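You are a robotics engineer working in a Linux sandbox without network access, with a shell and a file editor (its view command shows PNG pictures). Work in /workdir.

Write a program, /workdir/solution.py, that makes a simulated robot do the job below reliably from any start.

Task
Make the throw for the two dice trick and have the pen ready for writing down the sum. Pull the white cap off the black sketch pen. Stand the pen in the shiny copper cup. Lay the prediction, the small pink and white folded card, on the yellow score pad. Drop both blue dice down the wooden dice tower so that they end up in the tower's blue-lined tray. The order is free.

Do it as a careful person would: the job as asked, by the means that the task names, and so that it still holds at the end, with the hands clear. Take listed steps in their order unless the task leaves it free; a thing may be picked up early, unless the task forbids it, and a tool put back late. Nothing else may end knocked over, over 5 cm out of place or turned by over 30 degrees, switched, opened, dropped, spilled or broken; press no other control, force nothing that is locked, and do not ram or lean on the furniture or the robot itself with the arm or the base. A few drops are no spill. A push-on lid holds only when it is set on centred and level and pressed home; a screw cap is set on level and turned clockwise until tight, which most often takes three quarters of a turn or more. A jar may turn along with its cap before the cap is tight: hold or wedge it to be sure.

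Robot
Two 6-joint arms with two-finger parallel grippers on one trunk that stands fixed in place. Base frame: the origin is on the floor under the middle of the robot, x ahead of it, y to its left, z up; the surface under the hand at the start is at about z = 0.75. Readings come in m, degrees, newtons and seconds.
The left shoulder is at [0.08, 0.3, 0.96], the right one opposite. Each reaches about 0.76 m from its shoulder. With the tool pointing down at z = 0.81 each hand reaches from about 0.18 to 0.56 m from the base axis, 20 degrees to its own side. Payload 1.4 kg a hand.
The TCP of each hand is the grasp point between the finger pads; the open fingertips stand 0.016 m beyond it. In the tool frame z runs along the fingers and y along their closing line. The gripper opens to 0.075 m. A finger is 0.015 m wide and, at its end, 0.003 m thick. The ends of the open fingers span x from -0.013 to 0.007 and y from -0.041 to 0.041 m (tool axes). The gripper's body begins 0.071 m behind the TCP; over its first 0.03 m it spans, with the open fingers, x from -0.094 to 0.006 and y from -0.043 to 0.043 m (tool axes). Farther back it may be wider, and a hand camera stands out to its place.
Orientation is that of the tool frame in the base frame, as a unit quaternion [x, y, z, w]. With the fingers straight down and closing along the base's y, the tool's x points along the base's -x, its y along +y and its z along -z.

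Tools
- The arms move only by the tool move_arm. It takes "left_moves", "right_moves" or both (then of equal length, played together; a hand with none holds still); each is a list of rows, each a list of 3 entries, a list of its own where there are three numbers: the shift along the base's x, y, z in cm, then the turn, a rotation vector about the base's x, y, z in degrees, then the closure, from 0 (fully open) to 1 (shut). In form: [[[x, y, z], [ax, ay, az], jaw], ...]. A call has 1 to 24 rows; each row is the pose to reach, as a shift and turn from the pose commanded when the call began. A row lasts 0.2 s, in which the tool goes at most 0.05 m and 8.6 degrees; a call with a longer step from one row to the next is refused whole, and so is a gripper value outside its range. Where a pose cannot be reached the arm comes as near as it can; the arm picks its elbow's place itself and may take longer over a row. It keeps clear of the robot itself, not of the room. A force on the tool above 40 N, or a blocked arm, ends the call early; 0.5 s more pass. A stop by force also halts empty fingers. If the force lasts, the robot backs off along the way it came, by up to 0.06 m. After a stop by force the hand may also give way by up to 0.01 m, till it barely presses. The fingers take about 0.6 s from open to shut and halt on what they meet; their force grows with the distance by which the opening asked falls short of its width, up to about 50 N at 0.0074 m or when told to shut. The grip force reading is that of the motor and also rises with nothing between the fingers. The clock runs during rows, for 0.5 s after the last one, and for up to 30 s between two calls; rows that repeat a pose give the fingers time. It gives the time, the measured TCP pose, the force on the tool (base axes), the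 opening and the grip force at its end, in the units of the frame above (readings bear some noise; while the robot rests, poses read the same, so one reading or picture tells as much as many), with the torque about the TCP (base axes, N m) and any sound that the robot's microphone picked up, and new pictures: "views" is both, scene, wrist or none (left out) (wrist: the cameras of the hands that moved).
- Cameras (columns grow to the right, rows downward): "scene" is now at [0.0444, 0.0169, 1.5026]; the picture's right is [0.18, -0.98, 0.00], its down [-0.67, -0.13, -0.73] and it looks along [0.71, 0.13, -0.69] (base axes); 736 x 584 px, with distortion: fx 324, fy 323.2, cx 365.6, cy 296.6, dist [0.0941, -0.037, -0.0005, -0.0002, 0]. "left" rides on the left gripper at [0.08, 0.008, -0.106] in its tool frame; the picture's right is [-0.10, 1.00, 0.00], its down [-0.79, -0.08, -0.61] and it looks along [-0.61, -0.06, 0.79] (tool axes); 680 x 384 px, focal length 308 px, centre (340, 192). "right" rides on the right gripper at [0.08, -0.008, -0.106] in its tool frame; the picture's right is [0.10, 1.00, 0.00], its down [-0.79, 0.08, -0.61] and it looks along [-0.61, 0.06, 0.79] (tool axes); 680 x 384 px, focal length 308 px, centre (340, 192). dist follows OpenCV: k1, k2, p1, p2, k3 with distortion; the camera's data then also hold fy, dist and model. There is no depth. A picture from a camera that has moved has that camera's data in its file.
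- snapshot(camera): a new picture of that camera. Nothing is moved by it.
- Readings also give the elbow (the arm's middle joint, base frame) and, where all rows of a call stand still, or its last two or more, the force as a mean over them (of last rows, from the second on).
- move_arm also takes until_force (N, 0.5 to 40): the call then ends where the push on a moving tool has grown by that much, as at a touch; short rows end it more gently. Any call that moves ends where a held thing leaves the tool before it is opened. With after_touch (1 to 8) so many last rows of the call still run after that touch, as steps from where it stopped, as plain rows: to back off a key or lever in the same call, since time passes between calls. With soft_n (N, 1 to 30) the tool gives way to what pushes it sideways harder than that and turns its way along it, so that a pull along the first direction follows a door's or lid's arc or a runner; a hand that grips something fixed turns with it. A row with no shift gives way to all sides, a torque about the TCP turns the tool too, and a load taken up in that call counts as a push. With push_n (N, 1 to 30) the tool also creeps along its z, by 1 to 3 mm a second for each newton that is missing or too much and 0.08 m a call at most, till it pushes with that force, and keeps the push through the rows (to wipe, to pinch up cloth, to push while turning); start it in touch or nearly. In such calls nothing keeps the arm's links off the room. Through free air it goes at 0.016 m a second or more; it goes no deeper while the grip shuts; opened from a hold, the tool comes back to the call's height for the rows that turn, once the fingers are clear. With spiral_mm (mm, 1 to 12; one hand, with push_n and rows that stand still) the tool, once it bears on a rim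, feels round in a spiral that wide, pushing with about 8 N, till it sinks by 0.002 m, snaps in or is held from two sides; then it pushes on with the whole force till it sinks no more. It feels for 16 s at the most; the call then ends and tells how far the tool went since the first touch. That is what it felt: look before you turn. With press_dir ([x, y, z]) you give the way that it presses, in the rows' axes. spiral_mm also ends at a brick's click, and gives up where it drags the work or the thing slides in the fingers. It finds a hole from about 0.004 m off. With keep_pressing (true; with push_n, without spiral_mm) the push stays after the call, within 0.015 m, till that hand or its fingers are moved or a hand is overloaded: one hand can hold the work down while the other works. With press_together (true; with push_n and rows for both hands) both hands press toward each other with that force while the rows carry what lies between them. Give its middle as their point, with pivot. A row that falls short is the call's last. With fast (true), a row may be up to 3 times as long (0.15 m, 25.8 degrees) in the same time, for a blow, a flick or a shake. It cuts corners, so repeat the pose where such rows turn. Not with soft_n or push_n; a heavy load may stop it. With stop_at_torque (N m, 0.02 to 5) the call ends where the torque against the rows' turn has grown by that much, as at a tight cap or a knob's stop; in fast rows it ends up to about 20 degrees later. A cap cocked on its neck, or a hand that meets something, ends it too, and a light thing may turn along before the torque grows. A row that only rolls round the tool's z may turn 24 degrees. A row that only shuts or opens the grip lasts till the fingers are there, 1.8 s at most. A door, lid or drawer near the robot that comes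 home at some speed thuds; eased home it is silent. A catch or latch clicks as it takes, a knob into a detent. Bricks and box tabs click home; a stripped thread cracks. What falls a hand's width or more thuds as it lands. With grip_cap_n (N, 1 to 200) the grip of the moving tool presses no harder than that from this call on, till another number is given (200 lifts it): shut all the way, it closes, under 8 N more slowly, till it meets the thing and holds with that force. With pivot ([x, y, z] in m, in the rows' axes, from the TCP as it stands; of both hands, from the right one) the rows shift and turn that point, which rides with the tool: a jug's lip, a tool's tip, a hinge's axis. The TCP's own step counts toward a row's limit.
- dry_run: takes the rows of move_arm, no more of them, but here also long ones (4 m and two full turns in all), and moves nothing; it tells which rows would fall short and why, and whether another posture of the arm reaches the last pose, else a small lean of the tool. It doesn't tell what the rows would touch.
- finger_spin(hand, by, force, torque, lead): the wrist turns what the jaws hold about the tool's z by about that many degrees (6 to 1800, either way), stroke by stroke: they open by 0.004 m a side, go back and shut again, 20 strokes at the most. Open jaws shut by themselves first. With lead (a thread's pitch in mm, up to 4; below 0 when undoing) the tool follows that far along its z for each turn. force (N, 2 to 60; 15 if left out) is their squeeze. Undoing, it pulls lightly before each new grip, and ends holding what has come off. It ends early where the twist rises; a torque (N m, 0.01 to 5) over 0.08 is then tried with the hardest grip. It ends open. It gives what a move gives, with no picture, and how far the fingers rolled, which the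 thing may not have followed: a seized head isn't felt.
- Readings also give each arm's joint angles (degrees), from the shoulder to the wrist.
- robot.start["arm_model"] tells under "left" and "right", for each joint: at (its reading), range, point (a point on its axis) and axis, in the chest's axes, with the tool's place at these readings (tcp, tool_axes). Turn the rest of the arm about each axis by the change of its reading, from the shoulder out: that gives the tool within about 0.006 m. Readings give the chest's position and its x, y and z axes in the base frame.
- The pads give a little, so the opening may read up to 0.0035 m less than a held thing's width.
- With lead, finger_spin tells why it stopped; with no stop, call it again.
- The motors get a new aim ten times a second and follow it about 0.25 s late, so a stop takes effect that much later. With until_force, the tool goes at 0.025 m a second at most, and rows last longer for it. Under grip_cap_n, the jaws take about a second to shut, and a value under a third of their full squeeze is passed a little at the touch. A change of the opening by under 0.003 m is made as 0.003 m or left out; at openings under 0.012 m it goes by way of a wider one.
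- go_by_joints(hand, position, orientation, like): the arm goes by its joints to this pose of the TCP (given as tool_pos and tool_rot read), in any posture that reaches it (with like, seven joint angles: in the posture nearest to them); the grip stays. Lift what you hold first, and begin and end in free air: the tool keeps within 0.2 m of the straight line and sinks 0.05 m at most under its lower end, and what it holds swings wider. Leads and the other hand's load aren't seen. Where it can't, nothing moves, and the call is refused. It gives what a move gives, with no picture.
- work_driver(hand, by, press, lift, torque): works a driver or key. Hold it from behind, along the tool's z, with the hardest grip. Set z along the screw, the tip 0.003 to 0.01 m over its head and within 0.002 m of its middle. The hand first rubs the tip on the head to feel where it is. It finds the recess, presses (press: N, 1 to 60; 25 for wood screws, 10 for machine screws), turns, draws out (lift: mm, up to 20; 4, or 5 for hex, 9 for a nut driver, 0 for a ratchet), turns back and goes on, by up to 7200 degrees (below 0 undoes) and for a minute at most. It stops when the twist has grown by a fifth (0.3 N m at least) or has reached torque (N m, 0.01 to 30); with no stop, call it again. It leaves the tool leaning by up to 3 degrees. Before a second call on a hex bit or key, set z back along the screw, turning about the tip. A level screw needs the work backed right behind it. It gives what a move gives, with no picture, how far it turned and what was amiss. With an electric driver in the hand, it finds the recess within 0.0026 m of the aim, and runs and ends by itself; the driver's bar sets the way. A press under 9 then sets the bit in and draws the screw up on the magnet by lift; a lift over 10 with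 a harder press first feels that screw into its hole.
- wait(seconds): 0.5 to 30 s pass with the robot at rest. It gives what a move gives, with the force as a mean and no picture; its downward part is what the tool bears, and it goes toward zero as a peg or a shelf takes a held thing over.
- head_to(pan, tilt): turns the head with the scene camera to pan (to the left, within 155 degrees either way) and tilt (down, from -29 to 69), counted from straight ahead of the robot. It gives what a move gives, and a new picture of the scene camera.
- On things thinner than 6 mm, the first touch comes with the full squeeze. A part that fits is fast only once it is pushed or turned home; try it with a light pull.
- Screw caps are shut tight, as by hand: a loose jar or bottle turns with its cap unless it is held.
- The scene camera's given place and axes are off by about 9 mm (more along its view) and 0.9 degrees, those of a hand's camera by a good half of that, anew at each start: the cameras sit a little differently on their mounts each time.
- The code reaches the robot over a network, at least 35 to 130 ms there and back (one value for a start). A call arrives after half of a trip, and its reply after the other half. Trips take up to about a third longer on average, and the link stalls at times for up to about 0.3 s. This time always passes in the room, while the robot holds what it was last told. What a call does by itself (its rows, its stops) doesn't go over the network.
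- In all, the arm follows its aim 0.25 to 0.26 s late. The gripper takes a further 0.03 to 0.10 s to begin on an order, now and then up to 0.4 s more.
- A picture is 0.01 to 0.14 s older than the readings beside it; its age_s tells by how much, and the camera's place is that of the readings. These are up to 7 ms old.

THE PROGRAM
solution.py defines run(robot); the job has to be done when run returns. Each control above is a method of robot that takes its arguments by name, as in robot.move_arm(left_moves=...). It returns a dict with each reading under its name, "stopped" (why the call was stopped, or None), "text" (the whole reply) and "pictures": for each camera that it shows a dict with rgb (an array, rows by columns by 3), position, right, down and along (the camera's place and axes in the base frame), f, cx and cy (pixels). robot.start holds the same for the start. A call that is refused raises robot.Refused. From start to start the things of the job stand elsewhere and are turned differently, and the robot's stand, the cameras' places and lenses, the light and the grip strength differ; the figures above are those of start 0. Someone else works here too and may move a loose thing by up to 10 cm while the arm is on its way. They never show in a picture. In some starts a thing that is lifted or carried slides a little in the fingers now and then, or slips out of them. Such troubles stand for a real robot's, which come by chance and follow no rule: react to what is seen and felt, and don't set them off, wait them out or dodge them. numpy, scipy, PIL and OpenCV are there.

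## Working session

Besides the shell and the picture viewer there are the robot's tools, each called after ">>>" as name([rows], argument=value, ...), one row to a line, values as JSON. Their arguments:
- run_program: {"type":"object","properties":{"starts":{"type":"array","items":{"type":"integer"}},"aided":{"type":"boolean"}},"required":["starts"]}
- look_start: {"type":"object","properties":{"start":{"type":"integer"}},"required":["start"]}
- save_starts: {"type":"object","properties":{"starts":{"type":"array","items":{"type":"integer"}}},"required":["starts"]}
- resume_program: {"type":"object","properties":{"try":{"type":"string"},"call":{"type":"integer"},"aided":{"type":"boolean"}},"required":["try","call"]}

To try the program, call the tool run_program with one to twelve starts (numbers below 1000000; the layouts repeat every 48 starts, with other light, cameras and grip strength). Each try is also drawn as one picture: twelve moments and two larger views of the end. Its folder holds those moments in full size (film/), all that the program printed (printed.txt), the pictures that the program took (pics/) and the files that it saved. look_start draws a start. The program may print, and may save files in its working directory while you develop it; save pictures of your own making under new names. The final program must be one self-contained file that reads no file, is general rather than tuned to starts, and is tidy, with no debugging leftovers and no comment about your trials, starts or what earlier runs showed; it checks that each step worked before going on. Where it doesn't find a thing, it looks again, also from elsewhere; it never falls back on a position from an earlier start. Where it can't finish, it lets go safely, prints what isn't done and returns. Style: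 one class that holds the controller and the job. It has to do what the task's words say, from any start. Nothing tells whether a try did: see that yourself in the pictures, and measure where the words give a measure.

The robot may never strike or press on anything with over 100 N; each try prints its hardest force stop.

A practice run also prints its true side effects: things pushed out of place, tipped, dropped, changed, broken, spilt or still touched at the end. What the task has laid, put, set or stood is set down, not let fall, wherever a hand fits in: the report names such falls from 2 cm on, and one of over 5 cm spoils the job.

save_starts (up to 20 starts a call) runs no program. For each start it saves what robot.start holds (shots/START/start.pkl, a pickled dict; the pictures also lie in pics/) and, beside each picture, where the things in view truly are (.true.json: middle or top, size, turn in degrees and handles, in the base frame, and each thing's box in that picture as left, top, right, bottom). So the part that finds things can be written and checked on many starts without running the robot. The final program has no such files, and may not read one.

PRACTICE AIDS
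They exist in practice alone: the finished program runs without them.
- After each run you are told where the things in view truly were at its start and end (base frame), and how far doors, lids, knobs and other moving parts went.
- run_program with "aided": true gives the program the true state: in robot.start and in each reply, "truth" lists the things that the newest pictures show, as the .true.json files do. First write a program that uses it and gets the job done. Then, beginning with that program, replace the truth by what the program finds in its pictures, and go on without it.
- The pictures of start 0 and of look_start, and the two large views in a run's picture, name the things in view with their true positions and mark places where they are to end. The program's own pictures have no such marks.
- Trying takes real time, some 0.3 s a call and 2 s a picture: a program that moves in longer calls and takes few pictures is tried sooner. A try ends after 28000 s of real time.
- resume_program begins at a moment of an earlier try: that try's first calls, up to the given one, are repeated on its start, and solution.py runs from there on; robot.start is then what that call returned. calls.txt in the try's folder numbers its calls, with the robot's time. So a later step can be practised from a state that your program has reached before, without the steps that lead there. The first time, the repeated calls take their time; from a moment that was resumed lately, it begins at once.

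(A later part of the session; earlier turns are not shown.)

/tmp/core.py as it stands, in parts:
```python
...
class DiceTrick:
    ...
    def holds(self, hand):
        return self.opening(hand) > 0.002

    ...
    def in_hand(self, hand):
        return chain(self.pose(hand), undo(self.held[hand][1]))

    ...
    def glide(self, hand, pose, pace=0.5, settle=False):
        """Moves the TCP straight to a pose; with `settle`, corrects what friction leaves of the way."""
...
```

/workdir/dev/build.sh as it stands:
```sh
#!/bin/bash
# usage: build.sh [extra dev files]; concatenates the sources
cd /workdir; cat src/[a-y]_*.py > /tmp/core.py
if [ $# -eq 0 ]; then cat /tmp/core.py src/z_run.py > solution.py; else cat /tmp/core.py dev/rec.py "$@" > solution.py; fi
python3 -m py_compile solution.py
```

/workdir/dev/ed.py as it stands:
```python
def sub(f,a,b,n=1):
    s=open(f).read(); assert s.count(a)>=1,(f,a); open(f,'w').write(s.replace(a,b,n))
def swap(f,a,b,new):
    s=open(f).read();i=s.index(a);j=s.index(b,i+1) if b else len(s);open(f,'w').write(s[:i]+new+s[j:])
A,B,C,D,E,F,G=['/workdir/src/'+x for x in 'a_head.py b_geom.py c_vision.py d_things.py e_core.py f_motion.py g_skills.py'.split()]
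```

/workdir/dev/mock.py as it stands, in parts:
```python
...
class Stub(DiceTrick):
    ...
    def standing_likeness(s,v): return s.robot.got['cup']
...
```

```bash
cd /workdir; cat src/g_skills.py src/z_run.py
```

```text
    # ------------------------------------------------------------------------ picking and placing

    def plan_pick(self, name, place, grasps, onward, hands=HANDS):
        """The hand and grasp that take a thing most easily and suit what follows, or None."""
        options = []
        for hand in hands:
            clearance = self.clearance_test(hand, opening_for(name), NO_LOAD, [name], low=True)
            options += [(cost + self.random.uniform(0, 0.4 * self.setbacks) +
                         hardship(hand, chain(place, grasp), clearance, HOVER), hand, grasp) for cost, grasp in grasps]
        lowest, plan = np.inf, None
        for cost, hand, grasp in sorted(options, key=first):
            if cost < lowest and (total := cost + onward(hand, grasp)[0]) < lowest:
                lowest, plan = total, (hand, grasp)
        return plan

    def inspect(self, name):
        """Takes a close look at a thing and returns the views."""
        point = middle_of(name, self.places[name])
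        for hand in sorted(HANDS, key=lambda hand: range_from(hand, point)):
            if self.go_to_see(hand, point):
                return self.watch(hand, name, turns=range(0, kind_of(name).period, 90)) or self.doubt(name)
        return []

    def confirm(self, target, point, view, test):
        """Tells whether a test holds for the head's view or, failing that, for a close look at a point of a target."""
        if target not in self.places:
            return False
        if test(view):
            return True
        point = placed(self.places[target], point)
        hand = nearer_hand(point)
        if not self.go_to_see(hand, point):
            return False
        view = self.look(hand)
        self.locate(target, [view])
        return test(view)

    def close_on(self, hand, name, pose):
        """Comes down the last bit onto a pose, shuts the fingers and checks what they hold."""
        self.glide(hand, pose, 0.25)
        least, most = HELD_WIDTHS[name.split()[-1]]
        if not least <= self.grip(hand, 0.0) <= most:
            self.grip(hand, opening_for(name))
            self.glide(hand, raised(pose, HOVER))
            raise RuntimeError(f"the {hand} hand missed the {name}")

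    def pick_up(self, name, grasps, hand, grasp):
        planned = chain(self.places[name], grasp)
        self.grip(hand, opening_for(name))
        self.travel(hand, raised(planned, HOVER))
        self.watch(hand, name)
        poses = [(cost, chain(self.places[name], other)) for cost, other in grasps if abs(other[1][2, 2] - grasp[1][2, 2]) < 0.01]
        options = [(cost + turn / 15, pose) for cost, pose in poses
                   if (turn := length(turn_between(planned[1], pose[1]))) < 25 and length(pose[0] - planned[0]) < 0.025]
        pose = self.easiest(hand, options, self.clearance_test(hand, without=[name], low=True, spare=-MARGIN), 0.03)[1]
        if pose is None:
            raise RuntimeError(f"the {name} has been moved")
        self.glide(hand, raised(pose, 0.04))
        self.glide(hand, raised(pose, 0.015), settle=True)
        if not self.has_stayed(hand, name):
            raise RuntimeError(f"the {name} has been moved")
        self.close_on(hand, name, pose)
        self.held[hand] = name, chain(undo(self.places.pop(name)), pose)
        self.glide(hand, raised(pose, HOVER))

    def plan_put(self, hand, name, grasp, places, without=()):
        """Of (cost, place) options for a held thing, the easiest: its cost and the pose of the TCP."""
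        clearance = self.clearance_test(hand, opening_for(name), load_spheres(name, grasp), [name, *without], low=True,
                                        partner=HANDS[hand == "left"] in self.held)
        return self.easiest(hand, [(cost, chain(place, grasp)) for cost, place in places], clearance)

    def release(self, hand, pose, rise=HOVER):
        """Lowers the held thing till the TCP has a pose, lets go of it and backs off upward."""
        name = self.held[hand][0]
        self.glide(hand, pose, 0.25)
        self.places[name] = self.in_hand(hand)
        del self.held[hand]
        self.grip(hand, opening_for(name))
        self.glide(hand, raised(pose, rise))

    def free_places(self, name, near, headings):
        """Costs and places on the bare table for a thing, the nearer to a point the cheaper."""
        size = np.ptp(np.vstack(kind_of(name).body), axis=0).max() / 2
        spots = map_points(np.argwhere((self.room > size + 0.025)[::12, ::12]) * 12)
        spots = sorted(spots, key=lambda spot: length(spot[:2] - near[:2]))[:60]
        return [(12 * length(spot[:2] - near[:2]) + ramp(self.room[map_cells(spot)][0], size + 0.07, size),
                 lying(spot - rot_z(heading) @ kind_of(name).mark.mean(axis=0), heading))
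                for spot in spots for heading in headings]

    def set_down(self, hand, places):
        """Sets the held thing down at the easiest of (cost, place) options, as low as the hand can get."""
        poses = (self.plan_put(hand, *self.held[hand], [(cost, raised(place, rise)) for cost, place in places])[1]
                 for rise in (0.001, 0.004, 0.01, 0.018))
        pose = next((pose for pose in poses if pose is not None), None)
        if pose is None:
            raise RuntimeError(f"the {hand} hand finds no room for the {self.held[hand][0]}")
        self.travel(hand, raised(pose, HOVER))
        self.look(hand)
        self.glide(hand, raised(pose, 0.015), settle=True)
        self.release(hand, pose)

    def shift(self, name, grasps, headings, is_handy):
        """Moves a thing to a free place from where the job can be done with it."""
        places = []
        for cost, place in sorted(self.free_places(name, np.array([0.4, 0.0]), headings), key=first)[:150]:
            if len(places) < 12 and is_handy(place):
                places.append((cost, place))
        plan = self.plan_pick(name, self.places[name], grasps, lambda hand, grasp: self.plan_put(hand, name, grasp, places))
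        if plan is not None:
            self.pick_up(name, grasps, *plan)
            self.set_down(plan[0], places)
        return plan is not None

    def bring_to(self, hand, target, plan, rise=HOVER):
        """Carries the held thing over a target, which a look from there confirms; returns the pose to release it."""
        for _ in range(4):
            pose, before = plan()[1], middle_of(target, self.places[target])
            if pose is None:
                break
            self.travel(hand, raised(pose, rise))
            self.watch(hand, target)
            moved = middle_of(target, self.places[target]) - before
            if length(moved) < 0.015:
                pose = pose[0] + moved, pose[1]
                self.glide(hand, raised(pose, rise), settle=True)
                self.glide(hand, raised(pose, 0.012), settle=True)
                if self.has_stayed(hand, target):
                    return pose
                self.glide(hand, raised(pose, rise))
        raise RuntimeError(f"the {hand} hand can't get to the {target}")

    # ------------------------------------------------------------------------ the dice

    def plan_drop(self, hand):
        mouth = placed(self.places["tower"], np.array([0.0, SHAFT_MIDDLE, SHAFT_HEIGHT + 0.02]))
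        options = [(abs(swing) / 40 + abs(tilt - 50) / 40, (mouth - axes @ PINCH, axes))
                   for swing, tilt in product((0, -20, 20, -40, 40), range(20, 91, 10))
                   for axes in [tool_axes(bearing_from(hand, mouth) + swing, tilt)]]
        return self.easiest(hand, options, self.clearance_test(hand, 0.04, NO_LOAD), 0.02)

    def plan_rake(self, hand, name):
        top = placed(self.places[name], DIE * UP)
        options = [(tilt / 30 + abs(swing) / 20, (top + rot_z(heading) @ RAKE_TIP - axes @ FINGERTIP.mean(axis=0), axes))
                   for swing, tilt, roll in product((0, -15, 15, -30, 30), range(47, 75, 3), (90, -90))
                   for heading in [bearing_from(hand, top) + swing] for axes in [tool_axes(heading, tilt, roll)]]
        return self.easiest(hand, options, self.clearance_test(hand, 0.0, without=[name], low=True), 0.03)

    def rake(self, name):
        """Draws a die that is out of reach nearer, with the shut fingers on its top."""
        top = placed(self.places[name], DIE * UP)
        _, pose, hand = min(((*self.plan_rake(hand, name), hand) for hand in HANDS), key=first)
        if pose is None:
            raise RuntimeError(f"no hand reaches the {name}")
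        self.grip(hand, 0.0)
        self.travel(hand, raised(pose, 0.03))
        self.watch(hand, name)
        moved = placed(self.places[name], DIE * UP) - top
        if length(moved) > 0.015:
            raise RuntimeError(f"the {name} has been moved")
        start = pose[0] + moved, pose[1]
        end = start[0] - 0.07 * rot_z(heading_of(pose[1][:, 2]))[:, 0], pose[1]
        self.glide(hand, raised(start, 0.018), settle=True)
        for station in (start, end, raised(end, 0.04)):
            self.glide(hand, station, 0.25)

    def throw_die(self):
        self.need("tower")
        if not any(name in self.places for name in DICE):
            self.need(DICE[0])
        name = min((name for name in DICE if name in self.places), key=lambda name: self.places[name][0][0])
        self.inspect(name)
        drops = {hand: self.plan_drop(hand) for hand in HANDS}

        def plan(place):
            return self.plan_pick(name, place, DIE_GRASPS, lambda hand, _: drops[hand])

        if (found := plan(self.places[name])) is None:
            if not self.shift(name, DIE_GRASPS, range(0, 360, 30), plan):
                self.rake(name)
            return
        hand = found[0]
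        self.pick_up(name, DIE_GRASPS, *found)
        self.glide(hand, self.bring_to(hand, "tower", lambda: self.plan_drop(hand), 0.02))
        if not self.holds(hand):
            raise RuntimeError(f"the {name} has slipped out")
        del self.held[hand]
        self.grip(hand, 0.04)
        self.delivered["tower"] += 1
        self.robot.wait(seconds=1.5)

    def count_dice(self, view):
        """How many dice a view shows in the tray."""
        tray = paint(np.zeros_like(view["valid"]), view, [placed(self.places["tower"], LINING)], 1, 6)
        view = {**view, "valid": view["valid"] * tray * (colour(view, "blue") > 0.5)}
        for count in range(len(DICE)):
            quality, place = max(find("throw", [view], self.work_area, 2), key=first, default=(0, None))
            if quality < KINDS["throw"].least:
                return count
            paint(view["valid"], view, body_of("throw", place), 0, 3)
        return len(DICE)

    def dice_are_thrown(self, view):
        return (self.delivered["tower"] >= len(DICE) and not any(name in self.places for name in DICE) and
                self.confirm("tower", LINING.mean(axis=0), view, lambda view: self.count_dice(view) == len(DICE)))

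    # ------------------------------------------------------------------------ the card

    def plan_laying(self, hand, grasp):
        pad = self.places["pad"][0]
        inward = rot_z(bearing_from(hand, pad))[:, 0]
        level = TABLE + PAD_HEIGHT + 0.002
        places = [(80 * short, lying(pad - short * inward, heading, level))
                  for short in (0.0, 0.01, 0.02) for heading in range(0, 360, 15)]
        return self.plan_put(hand, "card", grasp, places, ["pad"])

    def lay_card(self):
        self.need("pad", "card")
        self.inspect("card")

        def plan(place):
            return self.plan_pick("card", place, CARD_GRASPS, self.plan_laying)

        if (found := plan(self.places["card"])) is None:
            if not self.shift("card", CARD_GRASPS, range(0, 360, 45), plan):
                raise RuntimeError("no hand can take the card")
            return
        hand = found[0]
        self.pick_up("card", CARD_GRASPS, *found)
        self.release(hand, self.bring_to(hand, "pad", lambda: self.plan_laying(hand, self.held[hand][1])))
        self.delivered["pad"] += 1

    def share_covered(self, view):
        """The share of the pad's middle that is greyer than its yellow paper."""
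        middle = placed(self.places["pad"], block(np.array(PAD_HALF) - 0.014, PAD_HEIGHT, PAD_HEIGHT))
        middle = paint(np.zeros_like(view["valid"]), view, [middle], 1) * view["valid"] > 0
        if middle.sum() < 100:
            return 0.0
        warm, light = view["warm"][middle], view["light"][middle]
        return float(((warm < np.median(warm) - 0.1) | ((warm < 0.1) & (light < 0.85 * np.median(light)))).mean())

    def card_is_laid(self, view):
        return self.delivered["pad"] > 0 and self.confirm("pad", PAD_HEIGHT * UP, view, lambda view: self.share_covered(view) > 0.08)

    # ------------------------------------------------------------------------ the pen

    def plan_meeting(self, name, grasp):
        """Where the right hand best holds the pen out to the left one: the cost and the pose of its TCP."""
        clearance = self.clearance_test("left", opening_for(name), NO_LOAD, [name])
        pulled = CAP_GRASP[0] + [PULLS[0], 0, 0], CAP_GRASP[1]
        options = []
        for x, y, height, heading in product((0.33, 0.37, 0.41), (-0.08, -0.03), (0.05, 0.085, 0.12), (90, 70, 110)):
            place = lying((x, y), heading, TABLE + height)
            cost = 20 * height + abs(heading - 90) / 40 + 10 * abs(x - 0.37) + ramp(self.room[map_cells(place[0])][0], 0.08, 0)
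            cost += sum(hardship("left", chain(place, other), clearance, 0.04) for other in (pulled, TIP_GRASP))
            options.append((cost, chain(place, grasp)))
        return self.easiest("right", options, self.clearance_test("right", 0.01, load_spheres(name, grasp), [name]), 0.04)

    def take_from_right(self, name, grasp):
        """The left hand grips a part of the pen that the right one holds out."""
        self.grip("left", opening_for(name))
        self.travel("left", raised(chain(self.in_hand("right"), grasp), 0.04))
        self.look("left")
        self.look_ahead()
        pose = chain(self.in_hand("right"), grasp)
        self.glide("left", raised(pose, 0.015), settle=True)
        self.close_on("left", name, pose)
        return pose

    def pull_cap(self, home):
        """The left hand pulls the cap off the pen in the right one and sets it down near a point."""
        position, axes = self.take_from_right("cap", CAP_GRASP)
        along = self.in_hand("right")[1][:, 0]

        def are_apart():
            return (self.pose("left")[0] - chain(self.in_hand("right"), CAP_GRASP)[0]) @ along > CAP_LENGTH + 0.01

        self.capped = False
        self.held = {"left": ("cap", chain(undo(CAP_SEAT), CAP_GRASP)), "right": ("barrel", self.held["right"][1])}
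        for pull in PULLS:
            if all(map(self.holds, HANDS)) and not are_apart():
                with suppress(RuntimeError):
                    self.glide("left", (position + pull * along, axes), 0.2)
        if not self.holds("right"):
            self.held["left"] = "pen", CAP_GRASP
        elif not are_apart():
            del self.held["left"]
        if not (all(map(self.holds, HANDS)) and are_apart()):
            raise RuntimeError("the cap hasn't come off in the hand")
        self.set_down("left", self.free_places("cap", home, range(0, 360, 20)))

    def find_pen(self):
        """Takes a close look at the pen, sees whether it wears its cap and returns its name."""
        name = "pen" if self.capped else "barrel"
        self.need("cup", name)
        views = self.inspect(name)
        if views and not self.capped:
            place = self.places[name]
            place = fit_place("pen", views, middle_of(name, place), heading_of(place[1][:, 0]) + np.array([0, 180]))[1]
            if likeness("cap", chain(place, CAP_SEAT), views) > 0.4:
                self.capped, name = True, "pen"
                self.places = {other: self.places[other] for other in self.places if other not in ("barrel", "cap")}
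                self.note(name, place)
        return name

    def plan_standing(self, grasp):
        floor = placed(self.places["cup"], (CUP_FLOOR + 0.008) * UP)
        options = [(abs(lean) / 10, chain((floor - CAP_RADIUS * axes[:, 2], axes), grasp))
                   for heading, lean in product(range(0, 360, 20), (0, 8, -8)) for axes in [rot_z(heading) @ rot_y(lean - 90)]]
        return self.easiest("left", options, self.clearance_test("left", 0.02, NO_LOAD), CUP_HEIGHT + 0.015)

    def stand_pen(self):
        name = self.find_pen()
        home = placed(self.places[name], CAP_ON.mean(axis=0))

        def plan(place):
            return self.plan_pick(name, place, BUTT_GRASPS, lambda *_: (0.0, None), ["right"])

        if (found := plan(self.places[name])) is None:
            if not self.shift(name, PEN_GRASPS, (90, 60), plan):
                raise RuntimeError("no hand can take the pen")
            return
        self.pick_up(name, BUTT_GRASPS, *found)
        pose = self.plan_meeting(*self.held["right"])[1]
        if pose is None:
            raise RuntimeError("the hands have no room to meet")
        self.travel("right", pose)
        self.look("right")
        if self.capped:
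            self.pull_cap(home)
        self.take_from_right("barrel", TIP_GRASP)
        self.held = {"left": ("barrel", TIP_GRASP)}
        self.grip("right", opening_for("barrel"))
        position, axes = self.pose("right")
        self.glide("right", (position - 0.07 * self.in_hand("left")[1][:, 0] + 0.04 * UP, axes))
        rise = CUP_HEIGHT + 0.015
        self.release("left", self.bring_to("left", "cup", lambda: self.plan_standing(TIP_GRASP), rise), rise)
        del self.places["barrel"]
        self.delivered["cup"] += 1

    def standing_likeness(self, view):
        """How well the best of the ways in which a pen can stand or lean in the cup fits a view."""
        rim = project(view, placed(self.places["cup"], ring(CUP_RIM, CUP_HEIGHT))).astype(np.int32)
        view = {**view, "colours": {"dull": cv2.polylines(colour(view, "dull") * view["valid"], [rim], True, 0, 8)},
                "valid": np.ones_like(view["valid"])}

        def fit(heading, out, lean):
            axes = rot_z(heading) @ rot_y(lean - 90)
            at_rim = placed(self.places["cup"], CUP_HEIGHT * UP) + out * rot_z(heading)[:, 0] - CAP_RADIUS * axes[:, 2]
            return match(evidence(view, [placed((at_rim, axes), rod(-0.04, 0.03, PEN_RADIUS))], "dull"))

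        stances = [(0.002, 0), (0.006, 0), (0.012, 0)] + [(CUP_RIM - PEN_RADIUS, lean) for lean in (14, 24, 34)]
        return max(climb(lambda stance: fit(*stance), (heading, *stance), (4, 0.003, 4), 2)[0] for heading, stance in
                   sorted(product(range(0, 360, 6), stances), key=lambda stance: -fit(stance[0], *stance[1]))[:3])

    def pen_is_stood(self, view):
        return self.delivered["cup"] > 0 and self.confirm("cup", CUP_HEIGHT * UP, view, lambda view: self.standing_likeness(view) > 0.32)

    # ------------------------------------------------------------------------ the job

    def clear_up(self):
        """Frees the hands from wherever a step was broken off, and sets down what they hold."""
        self.reading = self.robot.wait(seconds=1.0)
        self.held = {hand: held for hand, held in self.held.items() if self.holds(hand)}
        for hand in HANDS:
            if hand not in self.held and self.closure[hand] > 0.9:
                self.grip(hand, 0.04)
            pose = self.pose(hand)
            if pose[0][2] < TABLE + HOVER + 0.02 and solve(hand, *raised(pose, 0.04)) is not None:
                self.glide(hand, raised(pose, 0.04))
        for hand, (name, _) in list(self.held.items()):
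            self.set_down(hand, self.free_places(name, np.array([0.42, 0.05 * SIDE[hand]]), range(0, 360, 30)))

    def attempt(self, action):
        """Tells whether an action ran to its end; where it didn't, says why."""
        try:
            action()
        except (RuntimeError, self.robot.Refused) as trouble:
            print("Setback:", trouble)
            self.setbacks += 1
            return False
        return True

    def recover(self):
        if not any(self.attempt(self.clear_up) for _ in range(3)):
            for hand in list(self.held):
                del self.held[hand]
                self.grip(hand, FULL_OPENING)

    def advance(self):
        """Checks the parts of the job in turn and works on the first open one that isn't given up."""
        view = self.survey()
        for part, (is_done, step) in self.parts.items():
            self.part, self.setbacks = part, self.past_setbacks[part]
            self.done[part] = is_done(view)
            if not self.done[part] and self.setbacks < MOST_SETBACKS:
                return step()
        self.part = None

    def run(self):
        if not self.attempt(self.prepare):
            self.recover()
        for _ in range(MOST_STEPS):
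            if not self.attempt(self.advance):
                self.recover()
            elif self.part is None:
                break
            self.past_setbacks[self.part] = self.setbacks
        for hand in HANDS:
            self.attempt(lambda: self.park(hand))
        for part in self.parts:
            print("Done:" if self.done.get(part) else "NOT done:", part)


def run(robot):
    DiceTrick(robot).run()
```

```bash
cd /workdir; cat dev/mock.py; cat dev/exp8.py dev/rec.py; cat dev/lg.sh; cat dev/v.py
```

```text
"""usage: mock.py seed0 seed1 [mode] ; kinematic mock with stubbed vision. mode: m=moves, s=slips, v=verbose"""
exec(open('/workdir/dev/t_find.py').read().split("if __name__")[0])
exec(open('/workdir/dev/rec.py').read())
import io,contextlib
START=pickle.load(open('/workdir/shots/1/start.pkl','rb'))
WID={'die':.017,'card':.008,'pen':.0067,'barrel':.0067,'cap':.0086}
class Mock:
    class Refused(Exception): pass
    def __init__(s,layout,rng,mode):
        s.start=START;s.rng=rng;s.mode=mode;s.t=0;s.log=[0];s.hits=Counter();s.notes=[]
        s.q={h:np.delete(np.array(START[h+'_joint angles'],float),2) for h in HANDS};s.cmd={h:forward(h,s.q[h]) for h in HANDS}
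        s.w={h:.075 for h in HANDS};s.P={k:tplaces(layout,k)[0] for k in('tower','cup','pad','pen','card')}
        s.P['a die'],s.P['b die']=tplaces(layout,'die');s.H={};s.got=Counter();s.moves=2*('m' in mode);s.slips=1*('s' in mode)
    def reading(s,stopped=None):
        r={'stopped':stopped,'pictures':START['pictures'],'time':s.t};s.log.append(0)
        for h in HANDS: r[h+'_joint angles']=np.insert(s.q[h],2,0);r[h+'_width']=s.w[h];r[h+'_force']=0
        return r
    def wait(s,seconds): s.t+=seconds;return s.reading()
    def land(s,h):
        n,g=s.H.pop(h);p=chain(forward(h,s.q[h]),undo(g))
        if any(m==n for m,_ in s.H.values()): return
        m=middle_of(n,p);k=n.split()[-1]
        if k=='die' and m[2]>.98 and abs(placed(undo(s.P['tower']),m)[:2]-[0,SHAFT_MIDDLE]).max()<.035: s.got['tower']+=1
        elif k=='card' and length((m-s.P['pad'][0])[:2])<.04: s.got['pad']+=1
        elif k=='barrel' and p[1][2,0]>.8 and length((m-s.P['cup'][0])[:2])<.03: s.got['cup']+=1
        else:
            if p[0][2]>.77: s.notes.append(f'fall {n} {p[0][2]-.75:.2f}')
            hd=heading_of(p[1][:,0]);q=lying(m-rot_z(hd)@kind_of(n).mark.mean(0),hd);s.P[n]=q
            if p[0][2]>.79: s.displace(n,.03,.1)
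    def displace(s,n,a,b):
        for _ in range(200):
            old=s.P[n];m=middle_of(n,old)+s.rng.uniform(a,b)*rot_z(s.rng.uniform(0,360))[:,0];hd=heading_of(old[1][:,0])+s.rng.uniform(-35,35)
            q=lying(m-rot_z(hd)@kind_of(n).mark.mean(0),hd);pts=np.vstack(body_of(n,q)+[middle_of(n,q)[None]])
            if .3<m[0] and range_from(nearer_hand(m),m)<.72 and abs(m[1])<.47 and all(solid_distance(so,pts).min()>.015 for o in s.P if o!=n for so in bounds(o,s.P[o])):
                s.P[n]=q;s.notes.append(f'moved {n} {m[:2].round(2)}');return
    def move_arm(s,left_moves=None,right_moves=None,views=None):
        h='left' if left_moves else 'right';rows=left_moves or right_moves;p0,a0=s.cmd[h];assert 0<len(rows)<=24
        prev=s.cmd[h];s.t+=.5
        for sh,tu,j in rows:
            c=(p0+np.array(sh)/100,rot_vector(np.array(tu,float))@a0);s.t+=.2
            if length(c[0]-prev[0])>.05 or length(turn_between(prev[1],c[1]))>8.6: raise s.Refused('step')
            prev=s.cmd[h]=c;aim=inverse(h,*c)
            if aim is None: s.hits['unreach']+=1;continue
            before=forward(h,s.q[h]);s.q[h]=np.clip(s.q[h],aim-JOINT_FRICTION,aim+JOINT_FRICTION);pose=forward(h,s.q[h])
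            tip=placed(pose,PINCH);want=.075*(1-j)
            if want>.02 and h in s.H: s.land(h)
            if j==1 and s.w[h]>.02:
                held={n:chain(forward(o,s.q[o]),undo(g)) for o,(n,g) in s.H.items()}
                for n,p in {**s.P,**held}.items():
                    if n.split()[-1] in WID and min(solid_distance(so,tip[None])[0] for so in bounds(n,p))<.006:
                        s.P.pop(n,None);g=chain(undo(p),pose)
                        if n=='pen' and n in held: s.H['right']=('barrel',s.H['right'][1]);n,g='cap',chain(undo(CAP_SEAT),g)
                        s.H[h]=(n,g);break
            s.w[h]=WID[s.H[h][0].split()[-1]] if h in s.H else want
            sp=arm_spheres(h,s.q[h],hand_spheres(s.w[h],s.d.mount(h)));o=HANDS[h=='left']
            for n,p in list(s.P.items()):
                gap=min((solid_distance(so,sp[:,:3])-sp[:,3]).min() for so in bounds(n,p))
                if n.endswith('die') and j==1 and h not in s.H and gap<.004: s.P[n]=(p[0]+(pose[0]-before[0])*[1,1,0],p[1])
                elif gap<-.002 and not(n=='card' and s.w[h]>.02): s.hits[f"{n}#{len(s.log)}"]+=1
                if s.moves and n!='tower' and length(tip-middle_of(n,p))<.09 and pose[0][2]<before[0][2]-.003 and s.rng.random()<.05 and length((tip-middle_of(n,p))[:2])<.06: s.moves-=1;s.displace(n,.07,.1)
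            so=arm_spheres(o,s.q[o],hand_spheres(s.w[o],s.d.mount(o)))
            if (cdist(sp[:,:3],so[:,:3])-sp[:,3:]-so[:,3]).min()<0: s.hits['partner']+=1
            if (sp[:,2]-sp[:,3]).min()<.742: s.hits['table']+=1
            if s.slips and h in s.H and pose[0][2]>.79 and s.rng.random()<.008: s.slips-=1;s.land(h);s.w[h]=0;return s.reading('left the tool')
        return s.reading()
class Stub(DiceTrick):
    def prepare(s):
        s.robot.d=s
        for h in HANDS: s.drive(h,[solve(h,np.array([0.27,0.3*SIDE[h],0.93]),tool_axes(0)),PARKED])
        s.clutter=np.zeros(MAP_SHAPE,bool);s.room=None
    def look(s,h,calibrate=True): s.send(h,[s.aim[h]]*2);return {}
    def look_ahead(s): return {}
    def truth(s,n):
        P=s.robot.P
        if n in DICE:
            c=[p for k,p in P.items() if k.endswith('die') and not any(o in DICE and o!=n and length(q[0]-p[0])<.012 for o,q in s.places.items())]
            return min(c,key=lambda p:length(p[0]-s.places[n][0]) if n in s.places else 0,default=None)
        return P.get(n) or (P.get('pen') if n=='barrel' else None)
    def locate(s,n,views,turns=0):
        p=s.truth(n)
        if p is not None: s.places[n]=(p[0]+s.robot.rng.normal(0,.0007,3)*[1,1,0],p[1])
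        return p is not None
    def watch(s,h,n,calibrate=True,turns=0):
        s.look(h)
        for o in list(s.places): s.locate(o,[])
        return [{}] if s.locate(n,[]) else s.doubt(n)
    def survey(s):
        for h in HANDS: s.park(h)
        s.places={}
        for n in("tower","cup","pad",*DICE,*(["pen"] if s.capped else ["barrel","cap"]),"card"): s.locate(n,[])
        taken=np.zeros(MAP_SHAPE,bool);P=map_points(np.argwhere(~taken))+0.001*UP
        for so in s.obstacles(): taken|=(solid_distance(so,P)<0.002).reshape(MAP_SHAPE)
        taken|=((P[:,0]<.27)|(P[:,0]>.85)|(abs(P[:,1])>.5)).reshape(MAP_SHAPE);s.room=map_distance(taken);return {}
    def count_dice(s,v): return s.robot.got['tower']
    def share_covered(s,v): return s.robot.got['pad']
    def standing_likeness(s,v): return s.robot.got['cup']
    def refit_held(s,*a,**k): pass
def fit_place(n,v,m,h): return 0,M.P.get('pen') or lying(m,0)
def likeness(*a): return float('pen' in M.P)
if __name__=='__main__':
  mode=(sys.argv+[''])[3]
  for seed in range(int(sys.argv[1]),int(sys.argv[2])):
    M=Mock(seed%20,np.random.default_rng(seed),mode);d=Stub(M);out=io.StringIO()
    if 'v' in mode: instrument(d,M,sys.stdout)
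    with contextlib.redirect_stdout(out): d.run()
    ok=[M.got[k] for k in('tower','pad','cup')]==[2,1,1];S=Counter(l[9:] for l in out.getvalue().splitlines() if l.startswith('Setb'))
    if not ok or M.hits or 'q' not in mode: print(seed,'ok' if ok else 'FAIL',f'{M.t:.0f}s',dict(M.hits) or '',dict(S) or '',*M.notes,flush=True)
def run(robot):
    robot = Rec(robot); LOGF = open('dev.txt', 'w')
    d = DiceTrick(robot); instrument(d, robot, LOGF)
    try:
        d.run()
        LOGF.write('FINAL LOOKS\n')
        for n, p, t in (('tower', LINING.mean(axis=0), d.count_dice), ('pad', PAD_HEIGHT*UP, d.share_covered), ('cup', CUP_HEIGHT*UP, d.standing_likeness)):
            d.confirm(n, p, None, lambda v: v is not None and t(v))
        for h in HANDS: d.park(h)
    except Exception:
        LOGF.write(traceback.format_exc()); print(traceback.format_exc()[-300:])
    finally:
        robot.save(); LOGF.close()


import pickle, sys, time, json, traceback
np.set_printoptions(precision=4, suppress=True, linewidth=200)
class Rec:
    """dev: records all calls"""
    def __init__(s, robot):
        s._r = robot; s.wall = []; s.start = robot.start; s.Refused = robot.Refused; s.log = [('start', {}, robot.start)]
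    def __getattr__(s, n):
        f = getattr(s._r, n)
        def g(**k):
            t0 = time.time()
            try: r = f(**k)
            except s._r.Refused as e:
                s.log.append((n, k, {'refused': str(e)})); raise
            s.log.append((n, k, r)); s.wall.append((t0, time.time())); return r
        return g
    def save(s): pickle.dump(s.wall, open('wall.pkl', 'wb')); pickle.dump(s.log, open('log.pkl', 'wb')); pickle.dump(s.__dict__.get('views'), open('views.pkl', 'wb'))
def start_no():
    import os
    return int(os.getcwd().split('start')[-1].split('_')[0])
def instrument(d, robot, F):
    """dev: traces methods, and keeps the calibrated views"""
    import functools
    depth = [0]; robot.views = []
    def short(x):
        if isinstance(x, dict) and 'lens' in x: return f"view{x.get('call')}" + ''
        if isinstance(x, tuple) and len(x) == 2 and isinstance(x[1], np.ndarray) and x[1].shape == (3, 3):
            z = x[1][:, 2]
            return f"{(x[0]*1e3).round().astype(int).tolist()}" + (f"h{heading_of(x[1][:, 0]):.0f}" if z[2] > .99 else f"h{heading_of(x[1][:, 1])-90:.0f}t{np.degrees(np.arccos(np.clip(-z[2], -1, 1))):.0f}")
        if isinstance(x, (list, tuple)): return '[' + ','.join(map(short, x)) + ']' if len(x) < 4 else f'[{len(x)}]'
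        if isinstance(x, np.ndarray): return str(x.round(3).tolist())
        if isinstance(x, float): return f'{x:.4g}'
        return '' if callable(x) or isinstance(x, range) else str(x)
    def wrapm(n):
        f = getattr(d, n)
        @functools.wraps(f)
        def g(*a, **k):
            c0 = len(robot.log); t0 = time.process_time(); depth[0] += 1
            if n in BIG: F.write(' '*depth[0] + f"> {n} {' '.join(map(short, a))} #{c0}\n")
            try: r = f(*a, **k)
            finally: depth[0] -= 1
            ex = ''
            if n in ('hand_view', 'look_ahead') and r:
                r['call'] = len(robot.log)-1 if d.reading is not robot.start else 0
                robot.views.append(dict(call=r['call'], cam=a[0] if a else 'scene', at=r['at'], axes=r['axes'], valid=np.packbits(r['valid'] > 0), places=dict(d.places), held=dict(d.held), poses={h: d.pose(h) for h in HANDS}))
                if n == 'look_ahead': return r
                ex = f"play {d.play[a[0]].round(1).tolist()}"
            if n == 'locate': ex = (short(d.places[a[0]]) if a[0] in d.places else '-') + (f" q={likeness(a[0], d.places[a[0]], d.without_others(a[0], a[1])):.2f}" if a[0] in d.places and a[1] else '')
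            if n in ('glide', 'travel'): ex = f"err {((d.pose(a[0])[0]-a[1][0])*1e3).round(1).tolist()} F {d.reading[a[0]+'_force']}"
            if n not in BIG: F.write(' '*depth[0] + f" {n} {' '.join(map(short, a))} -> {short(r) if r is not None else ''} {ex} #{len(robot.log)-1} {time.process_time()-t0:.1f}s\n"); F.flush()
            return r
        setattr(d, n, g)
    BIG = [n for n in 'survey inspect pick_up close_on release set_down shift bring_to rake throw_die lay_card stand_pen pull_cap take_from_right clear_up need find_pen'.split() if hasattr(d, n)]
    att = d.attempt
    def attempt(action):
        def g():
            try: action()
            except Exception as e: F.write(f'TROUBLE {e} #{len(robot.log)-1}\n'); raise
        return att(g)
    d.attempt = attempt
    for n in BIG + [n for n in 'hand_view look_ahead locate glide travel grip plan_pick plan_meeting count_dice refit_held share_covered standing_likeness'.split() if hasattr(d, n)]: wrapm(n)
    d.parts = {k: tuple(getattr(d, f.__name__) for f in v) for k, v in d.parts.items()}
#!/bin/bash
# usage: lg.sh run from_pattern [n] ; the trace without the surveys' details
f=$(ls -d /workdir/runs/$1*/dev.txt | head -1)
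awk -v p="$2" 'index($0,p){on=1} on' $f | awk '/> survey/{s=1; print; next} s&&/^  (locate|glide|travel)/{next} {s=0; print}' | grep -v "plan_pick.*#[0-9]* 0.[0-9]s$" | sed 's/ play .*\] #/ #/; s/ [0-9.]*s$//' | cut -c1-140 | head -${3:-80}
"""usage: v.py run call[:colour[:thing]] ... ; shows pictures with models; importable"""
exec(open('/workdir/dev/load.py').read().split('RUNS=')[0]);exec('def undist'+open('/workdir/dev/load.py').read().split('def undist')[1])
def RUN(run):
    run=os.path.basename(glob.glob(f'/workdir/runs/{run}*')[0]);return LOG(run),pickle.load(open(f'/workdir/runs/{run}/views.pkl','rb'))
def VIEW(L,V,c,cam=None):
    v=[v for v in V if v['call']==c and cam in(None,v['cam'])][0];p=L[c][2]['pictures'][v['cam']];z=2 if v['cam']=='scene' else 1
    w=make_view(p,z);w.update(v);w['valid']=np.unpackbits(v['valid'])[:w['red'].size].reshape(w['red'].shape).astype(np.float32);w['rgb']=undist(p,z);return w
def things(w):
    return {**w['places'],**{n:chain(w['poses'][h],undo(g)) for h,(n,g) in w['held'].items()}}
def draw(w,col=None,focus=None,models=True,zoom=1):
    im=bgr(w) if not col else cv2.cvtColor((np.clip(colour(w,col),0,1)*255).astype(np.uint8),cv2.COLOR_GRAY2BGR)
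    im=cv2.resize(im,None,fx=zoom,fy=zoom,interpolation=cv2.INTER_CUBIC)
    if models:
        cv2.drawContours(im,cv2.findContours(cv2.resize(w['valid'],None,fx=zoom,fy=zoom).astype(np.uint8),cv2.RETR_LIST,cv2.CHAIN_APPROX_SIMPLE)[0],-1,(255,128,0),1)
        for n,p in things(w).items():
            for so in body_of(n,p):
                if ((so-w['at'])@w['axes'][2]).min()>0.01: cv2.polylines(im,[cv2.convexHull(((project(w,so)+.5)*zoom).astype(np.int32))],True,(0,255,0),1)
    if focus or w['cam']=='scene':
        c=project(w,middle_of(focus,things(w)[focus]) if focus else np.array([.5,.05,.78]));im=crop(im,c*zoom,680,384)
    cv2.putText(im,f"{w['call']} {w['cam']}",(5,15),0,.5,(0,255,255));return im
def tr(r,names):
    return [(t['name'][-8:],t.get('centre'),t.get('yaw'),t.get('tilt'),t.get('now')) for t in r.get('truth',[]) if any(n in t['name'] for n in names)]
if __name__=='__main__':
    L,V=RUN(sys.argv[1]);ims=[]
    for a in sys.argv[2:]:
        a=(a.split(':')+['','',''])[:4];ims.append(draw(VIEW(L,V,int(a[0])),a[1].strip('-'),a[2].replace('_',' '),a[1]!='-',float(a[3] or 1)))
    montage(ims,'view/a.png',2)
```

```bash
cd /workdir; cat > /tmp/e.py <<'EOF'
exec(open('/workdir/dev/ed.py').read())
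sub(G,"self.standing_likeness(view) > 0.32","self.standing_likeness(view) > 0.4")
sub(G,'''        name = self.held[hand][0]
        self.glide(hand, pose, 0.25)
        self.places[name] = self.in_hand(hand)
''','''        self.glide(hand, pose, 0.25)
        name = self.check_hold(hand)
        self.places[name] = self.in_hand(hand)
''')
sub(G,'''        if not self.holds(hand):
            raise RuntimeError(f"the {name} has slipped out")
        del self.held[hand]
''','''        self.check_hold(hand)
        del self.held[hand]
''')
sub(G,'''    def plan_put(self''','''    def check_hold(self, hand):
        """The name of what a hand holds; raises where it has slipped out."""
        if not self.holds(hand):
            raise RuntimeError(f"the {self.held[hand][0]} has slipped out of the {hand} hand")
        return self.held[hand][0]

    def plan_put(self''')
EOF
python3 /tmp/e.py; dev/build.sh dev/exp8.py; export OMP_NUM_THREADS=1; (timeout 560 python3 dev/mock.py 0 20 m > /tmp/m1.txt 2>&1 & timeout 560 python3 dev/mock.py 20 40 s > /tmp/m2.txt 2>&1; wait); cat /tmp/m1.txt /tmp/m2.txt | cut -c1-260
```

```text
0 ok 296s  {'the card has been moved': 2} moved card [0.65 0.31] moved card [0.6  0.25]
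1 FAIL 301s  {'the first die has been moved': 2, 'no hand reaches the first die': 6} moved a die [ 0.47 -0.11] moved b die [ 0.76 -0.22]
2 ok 262s  {'the first die has been moved': 1, 'the right hand missed the first die': 1} moved a die [ 0.39 -0.07] moved a die [ 0.37 -0.16]
3 ok 288s  {'the right hand missed the first die': 1, 'the first die has been moved': 1} moved a die [0.45 0.04] moved a die [ 0.46 -0.04]
4 ok 241s   moved pad [0.62 0.27] moved cup [0.33 0.3 ]
5 FAIL 356s  {'the first die has been moved': 1, 'no hand can take the card': 8} moved a die [ 0.54 -0.01] moved pad [0.6  0.14]
6 ok 258s  {'the first die has been moved': 2} moved a die [ 0.39 -0.15] moved a die [ 0.32 -0.17]
7 ok 264s  {'the first die has been moved': 1, 'the card has been moved': 1} moved b die [0.58 0.04] moved card [0.45 0.32]
8 ok 235s  {'the right hand missed the first die': 1} moved a die [ 0.5  -0.17] moved cup [0.3  0.33]
9 ok 293s  {'the right hand missed the first die': 1, 'the pen has been moved': 1} moved a die [0.47 0.23] moved pen [0.44 0.15]
10 ok 255s  {'the right hand missed the pen': 1} moved pen [0.4  0.04]
11 ok 266s  {'the first die has been moved': 2} moved a die [ 0.44 -0.08] moved b die [ 0.59 -0.03]
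12 ok 303s {'tower#2': 1, 'tower#43': 9, 'tower#44': 8, 'tower#45': 2} {'the first die has been moved': 1, 'the pen has been moved': 1} moved b die [ 0.73 -0.16] moved pen [0.44 0.13]
13 FAIL 389s  {'no hand can take the card': 8, 'the pen has been moved': 1} moved pad [0.65 0.11] moved pen [0.53 0.04]
14 ok 259s  {'the first die has been moved': 1, 'the card has been moved': 1} moved b die [0.48 0.03] moved card [0.43 0.29]
15 ok 263s  {'the first die has been moved': 2} moved b die [0.45 0.  ] moved b die [0.47 0.09]
16 ok 302s  {'the first die has been moved': 2} moved b die [ 0.61 -0.02] moved b die [ 0.52 -0.05]
17 ok 214s   moved cup [0.34 0.17]
18 ok 388s  {'the first die has been moved': 1} moved b die [0.72 0.04] moved b die [0.72 0.02]
19 ok 304s  {'the first die has been moved': 1, "the left hand can't get to the pad": 1} moved a die [0.51 0.13] moved pad [0.62 0.32]
20 ok 300s  
21 ok 301s  {'the first die has slipped out of the right hand': 1, 'the first die is nowhere to be seen': 2}
22 FAIL 482s  {'the right arm was stopped: left the tool': 1, 'the right hand missed the pen': 8} fall b die 0.05 moved b die [0.52 0.  ]
23 ok 223s  
24 ok 279s  {'no hand can take the card': 2, 'the left arm was stopped: left the tool': 1} fall card 0.24 moved card [0.49 0.14]
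25 ok 209s  
26 ok 314s  {'the left arm was stopped: left the tool': 1, 'the card is nowhere to be seen': 2}
27 ok 259s  {"the cap hasn't come off in the hand": 1} fall cap 0.05 moved cap [0.44 0.02]
28 ok 215s  
29 ok 308s  {'the right arm was stopped: left the tool': 1, 'the first die is nowhere to be seen': 2}
30 ok 310s  {'the left arm was stopped: left the tool': 1, 'the card is nowhere to be seen': 2}
31 ok 300s  {'the right arm was stopped: left the tool': 1, 'the first die is nowhere to be seen': 2}
32 ok 263s {'tower#2': 1} {"the cap hasn't come off in the hand": 1} fall cap 0.05 moved cap [0.36 0.17]
33 ok 235s  
34 ok 329s  {'the first die has slipped out of the right hand': 1, 'the first die is nowhere to be seen': 2, 'the right hand missed the pen': 1}
35 ok 247s  {'the right arm was stopped: left the tool': 1} fall pen 0.05 moved pen [ 0.35 -0.04]
36 FAIL 348s {'tower#29': 7, 'tower#30': 1} {'the right arm was stopped: left the tool': 1, 'no hand reaches the second die': 7} fall a die 0.22 moved a die [ 0.67 -0.16]
37 ok 263s  {'the left arm was stopped: left the tool': 1} fall cap 0.06 moved cap [0.52 0.14]
38 ok 415s  {'the right arm was stopped: left the tool': 1, 'the first die is nowhere to be seen': 2, 'the right hand missed the pen': 1}
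39 ok 229s  
```

```bash
cd /workdir; export OMP_NUM_THREADS=1; (python3 dev/mock.py 5 6 mv > /tmp/a5.txt 2>&1 & python3 dev/mock.py 12 13 mv > /tmp/a12.txt 2>&1; wait); awk '/> lay_card/{on=1} on' /tmp/a5.txt | grep -v locate | head -50 | cut -c1-150; echo; grep -v "locate" /tmp/a12.txt | awk '/#3[0-9]/{on=1} on' | head -30 | cut -c1-150; grep locate /tmp/a12.txt | head -7
```

```text
 > lay_card  #53
  > need pad card #53
  > inspect card #53
   travel left [431, 111, 878]h-26t15 ->  err [-0.0, 0.0, -0.0] F 0 #53 0.1s
  plan_pick card [490, 90, 750]h-155 [14]  -> [left,[4, 0, 23]h-180t30]  #54 0.0s
  > pick_up card [14] left [4, 0, 23]h-180t30 #55
   grip left 0.048 -> 0.048  #55 0.0s
   travel left [486, 88, 823]h25t30 ->  err [-0.0, 0.0, -0.0] F 0 #56 0.0s
   glide left [486, 87, 813]h25t30 ->  err [-0.0, 0.0, -0.0] F 0 #58 0.0s
   glide left [486, 87, 788]h25t30 ->  err [-0.0, 0.0, -0.0] F 0 #59 0.0s
   > close_on left card [486, 87, 773]h25t30 #61
    glide left [486, 87, 773]h25t30 0.25 ->  err [-0.0, 0.0, -0.0] F 0 #61 0.0s
    grip left 0 -> 0.008  #62 0.0s
   glide left [486, 87, 823]h25t30 ->  err [-0.0, 0.0, -0.0] F 0 #63 0.0s
  > bring_to left pad  #64
   travel left [632, 206, 833]h-30t30 ->  err [-0.0, 0.0, -0.0] F 0 #64 0.1s
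   glide left [632, 206, 833]h-30t30 ->  err [-0.0, 0.0, -0.0] F 0 #66 0.0s
   glide left [632, 206, 795]h-30t30 ->  err [-0.0, 0.0, -0.0] F 0 #67 0.0s
  > release left [632, 206, 783]h-30t30 #69
   glide left [632, 206, 783]h-30t30 0.25 ->  err [-0.0, 0.0, -0.0] F 0 #69 0.0s
   grip left 0.048 -> 0.048  #70 0.0s
   glide left [632, 206, 833]h-30t30 ->  err [-0.0, 0.0, -0.0] F 0 #71 0.0s
 > survey  #72
 count_dice {} -> 2  #72 0.0s
 share_covered {} -> 0  #72 0.0s
 travel left [542, 148, 876]h-17t15 ->  err [-0.0, 0.0, 0.0] F 0 #73 0.1s
TROUBLE 'valid' #74
Traceback (most recent call last):
  File "/workdir/dev/mock.py", line 105, in <module>
    with contextlib.redirect_stdout(out): d.run()
                                          ~~~~~^^
  File "<string>", line 1551, in run
  File "<string>", line 60, in attempt
  File "<string>", line 1524, in attempt
  File "<string>", line 58, in g
  File "<string>", line 1542, in advance
  File "<string>", line 1390, in card_is_laid
  File "<string>", line 1178, in confirm
  File "<string>", line 49, in g
  File "<string>", line 873, in without_others
KeyError: 'valid'

 > clear_up  #30
  glide right [636, -132, 858]h-5t42 ->  err [-0.0, -0.0, -0.0] F 0 #31 0.0s
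 > survey  #32
 > throw_die  #34
  > need tower #34
  > inspect first die #34
   travel right [536, -107, 939]h-13t30 ->  err [-0.0, -0.0, 0.0] F 0 #35 0.2s
  plan_pick first die [731, -163, 750]h-106 [100]  ->   #36 0.0s
  > shift first die [100]   #37
   plan_pick first die [400, 0, 750]h0 [100]  -> [right,[-2, 0, 19]h0t15]  #36 0.2s
   plan_pick first die [400, 0, 750]h30 [100]  -> [right,[-2, 0, 19]h0t15]  #36 0.2s
   plan_pick first die [400, 0, 750]h60 [100]  -> [right,[0, 4, 18]h-90t30]  #36 0.2s
   plan_pick first die [400, 0, 750]h90 [100]  -> [right,[0, 2, 19]h-90t15]  #36 0.2s
   plan_pick first die [400, 0, 750]h120 [100]  -> [right,[-4, 0, 18]h0t30]  #36 0.2s
   plan_pick first die [400, 0, 750]h150 [100]  -> [right,[2, 0, 19]h-180t15]  #36 0.1s
   plan_pick first die [400, 0, 750]h180 [100]  -> [right,[0, 2, 19]h-90t15]  #36 0.1s
   plan_pick first die [400, 0, 750]h-150 [100]  -> [right,[0, 2, 19]h-90t15]  #36 0.2s
   plan_pick first die [400, 0, 750]h-120 [100]  -> [right,[0, -4, 18]h90t30]  #36 0.1s
   plan_pick first die [400, 0, 750]h-90 [100]  -> [right,[0, -2, 19]h90t15]  #36 0.1s
   plan_pick first die [400, 0, 750]h-60 [100]  -> [right,[0, -2, 19]h90t15]  #36 0.2s
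   plan_pick first die [400, 0, 750]h-30 [100]  -> [right,[0, -2, 19]h90t15]  #36 0.2s
   plan_pick first die [731, -163, 750]h-106 [100]  ->   #36 0.0s
  > rake first die #37
   grip right 0 -> 0  #37 0.0s
   travel right [731, -162, 802]h87t53 ->  err [-0.0, -0.0, -0.0] F 0 #39 9.2s
   glide right [732, -160, 790]h87t53 ->  err [-0.0, -0.0, -0.0] F 0 #41 0.0s
   glide right [732, -160, 772]h87t53 0.25 ->  err [-0.0, -0.0, -0.0] F 0 #42 0.0s
   glide right [662, -156, 772]h87t53 0.25 ->  err [-0.0, -0.0, -0.0] F 0 #43 0.1s
   glide right [662, -156, 812]h87t53 0.25 ->  err [-0.0, -0.0, -0.0] F 0 #44 0.0s
 > survey  #45
  locate tower [] -> True [467, -301, 750]h-60 #2 0.0s
  locate cup [] -> True [310, 247, 750]h50 #2 0.0s
  locate pad [] -> True [549, 102, 750]h-80 #2 0.0s
  locate first die [] -> True [459, -128, 750]h-160 #2 0.0s
  locate second die [] -> True [641, -134, 750]h-80 #2 0.0s
  locate pen [] -> True [352, 31, 750]h95 #2 0.0s
  locate card [] -> True [378, 356, 750]h126 #2 0.0s
```

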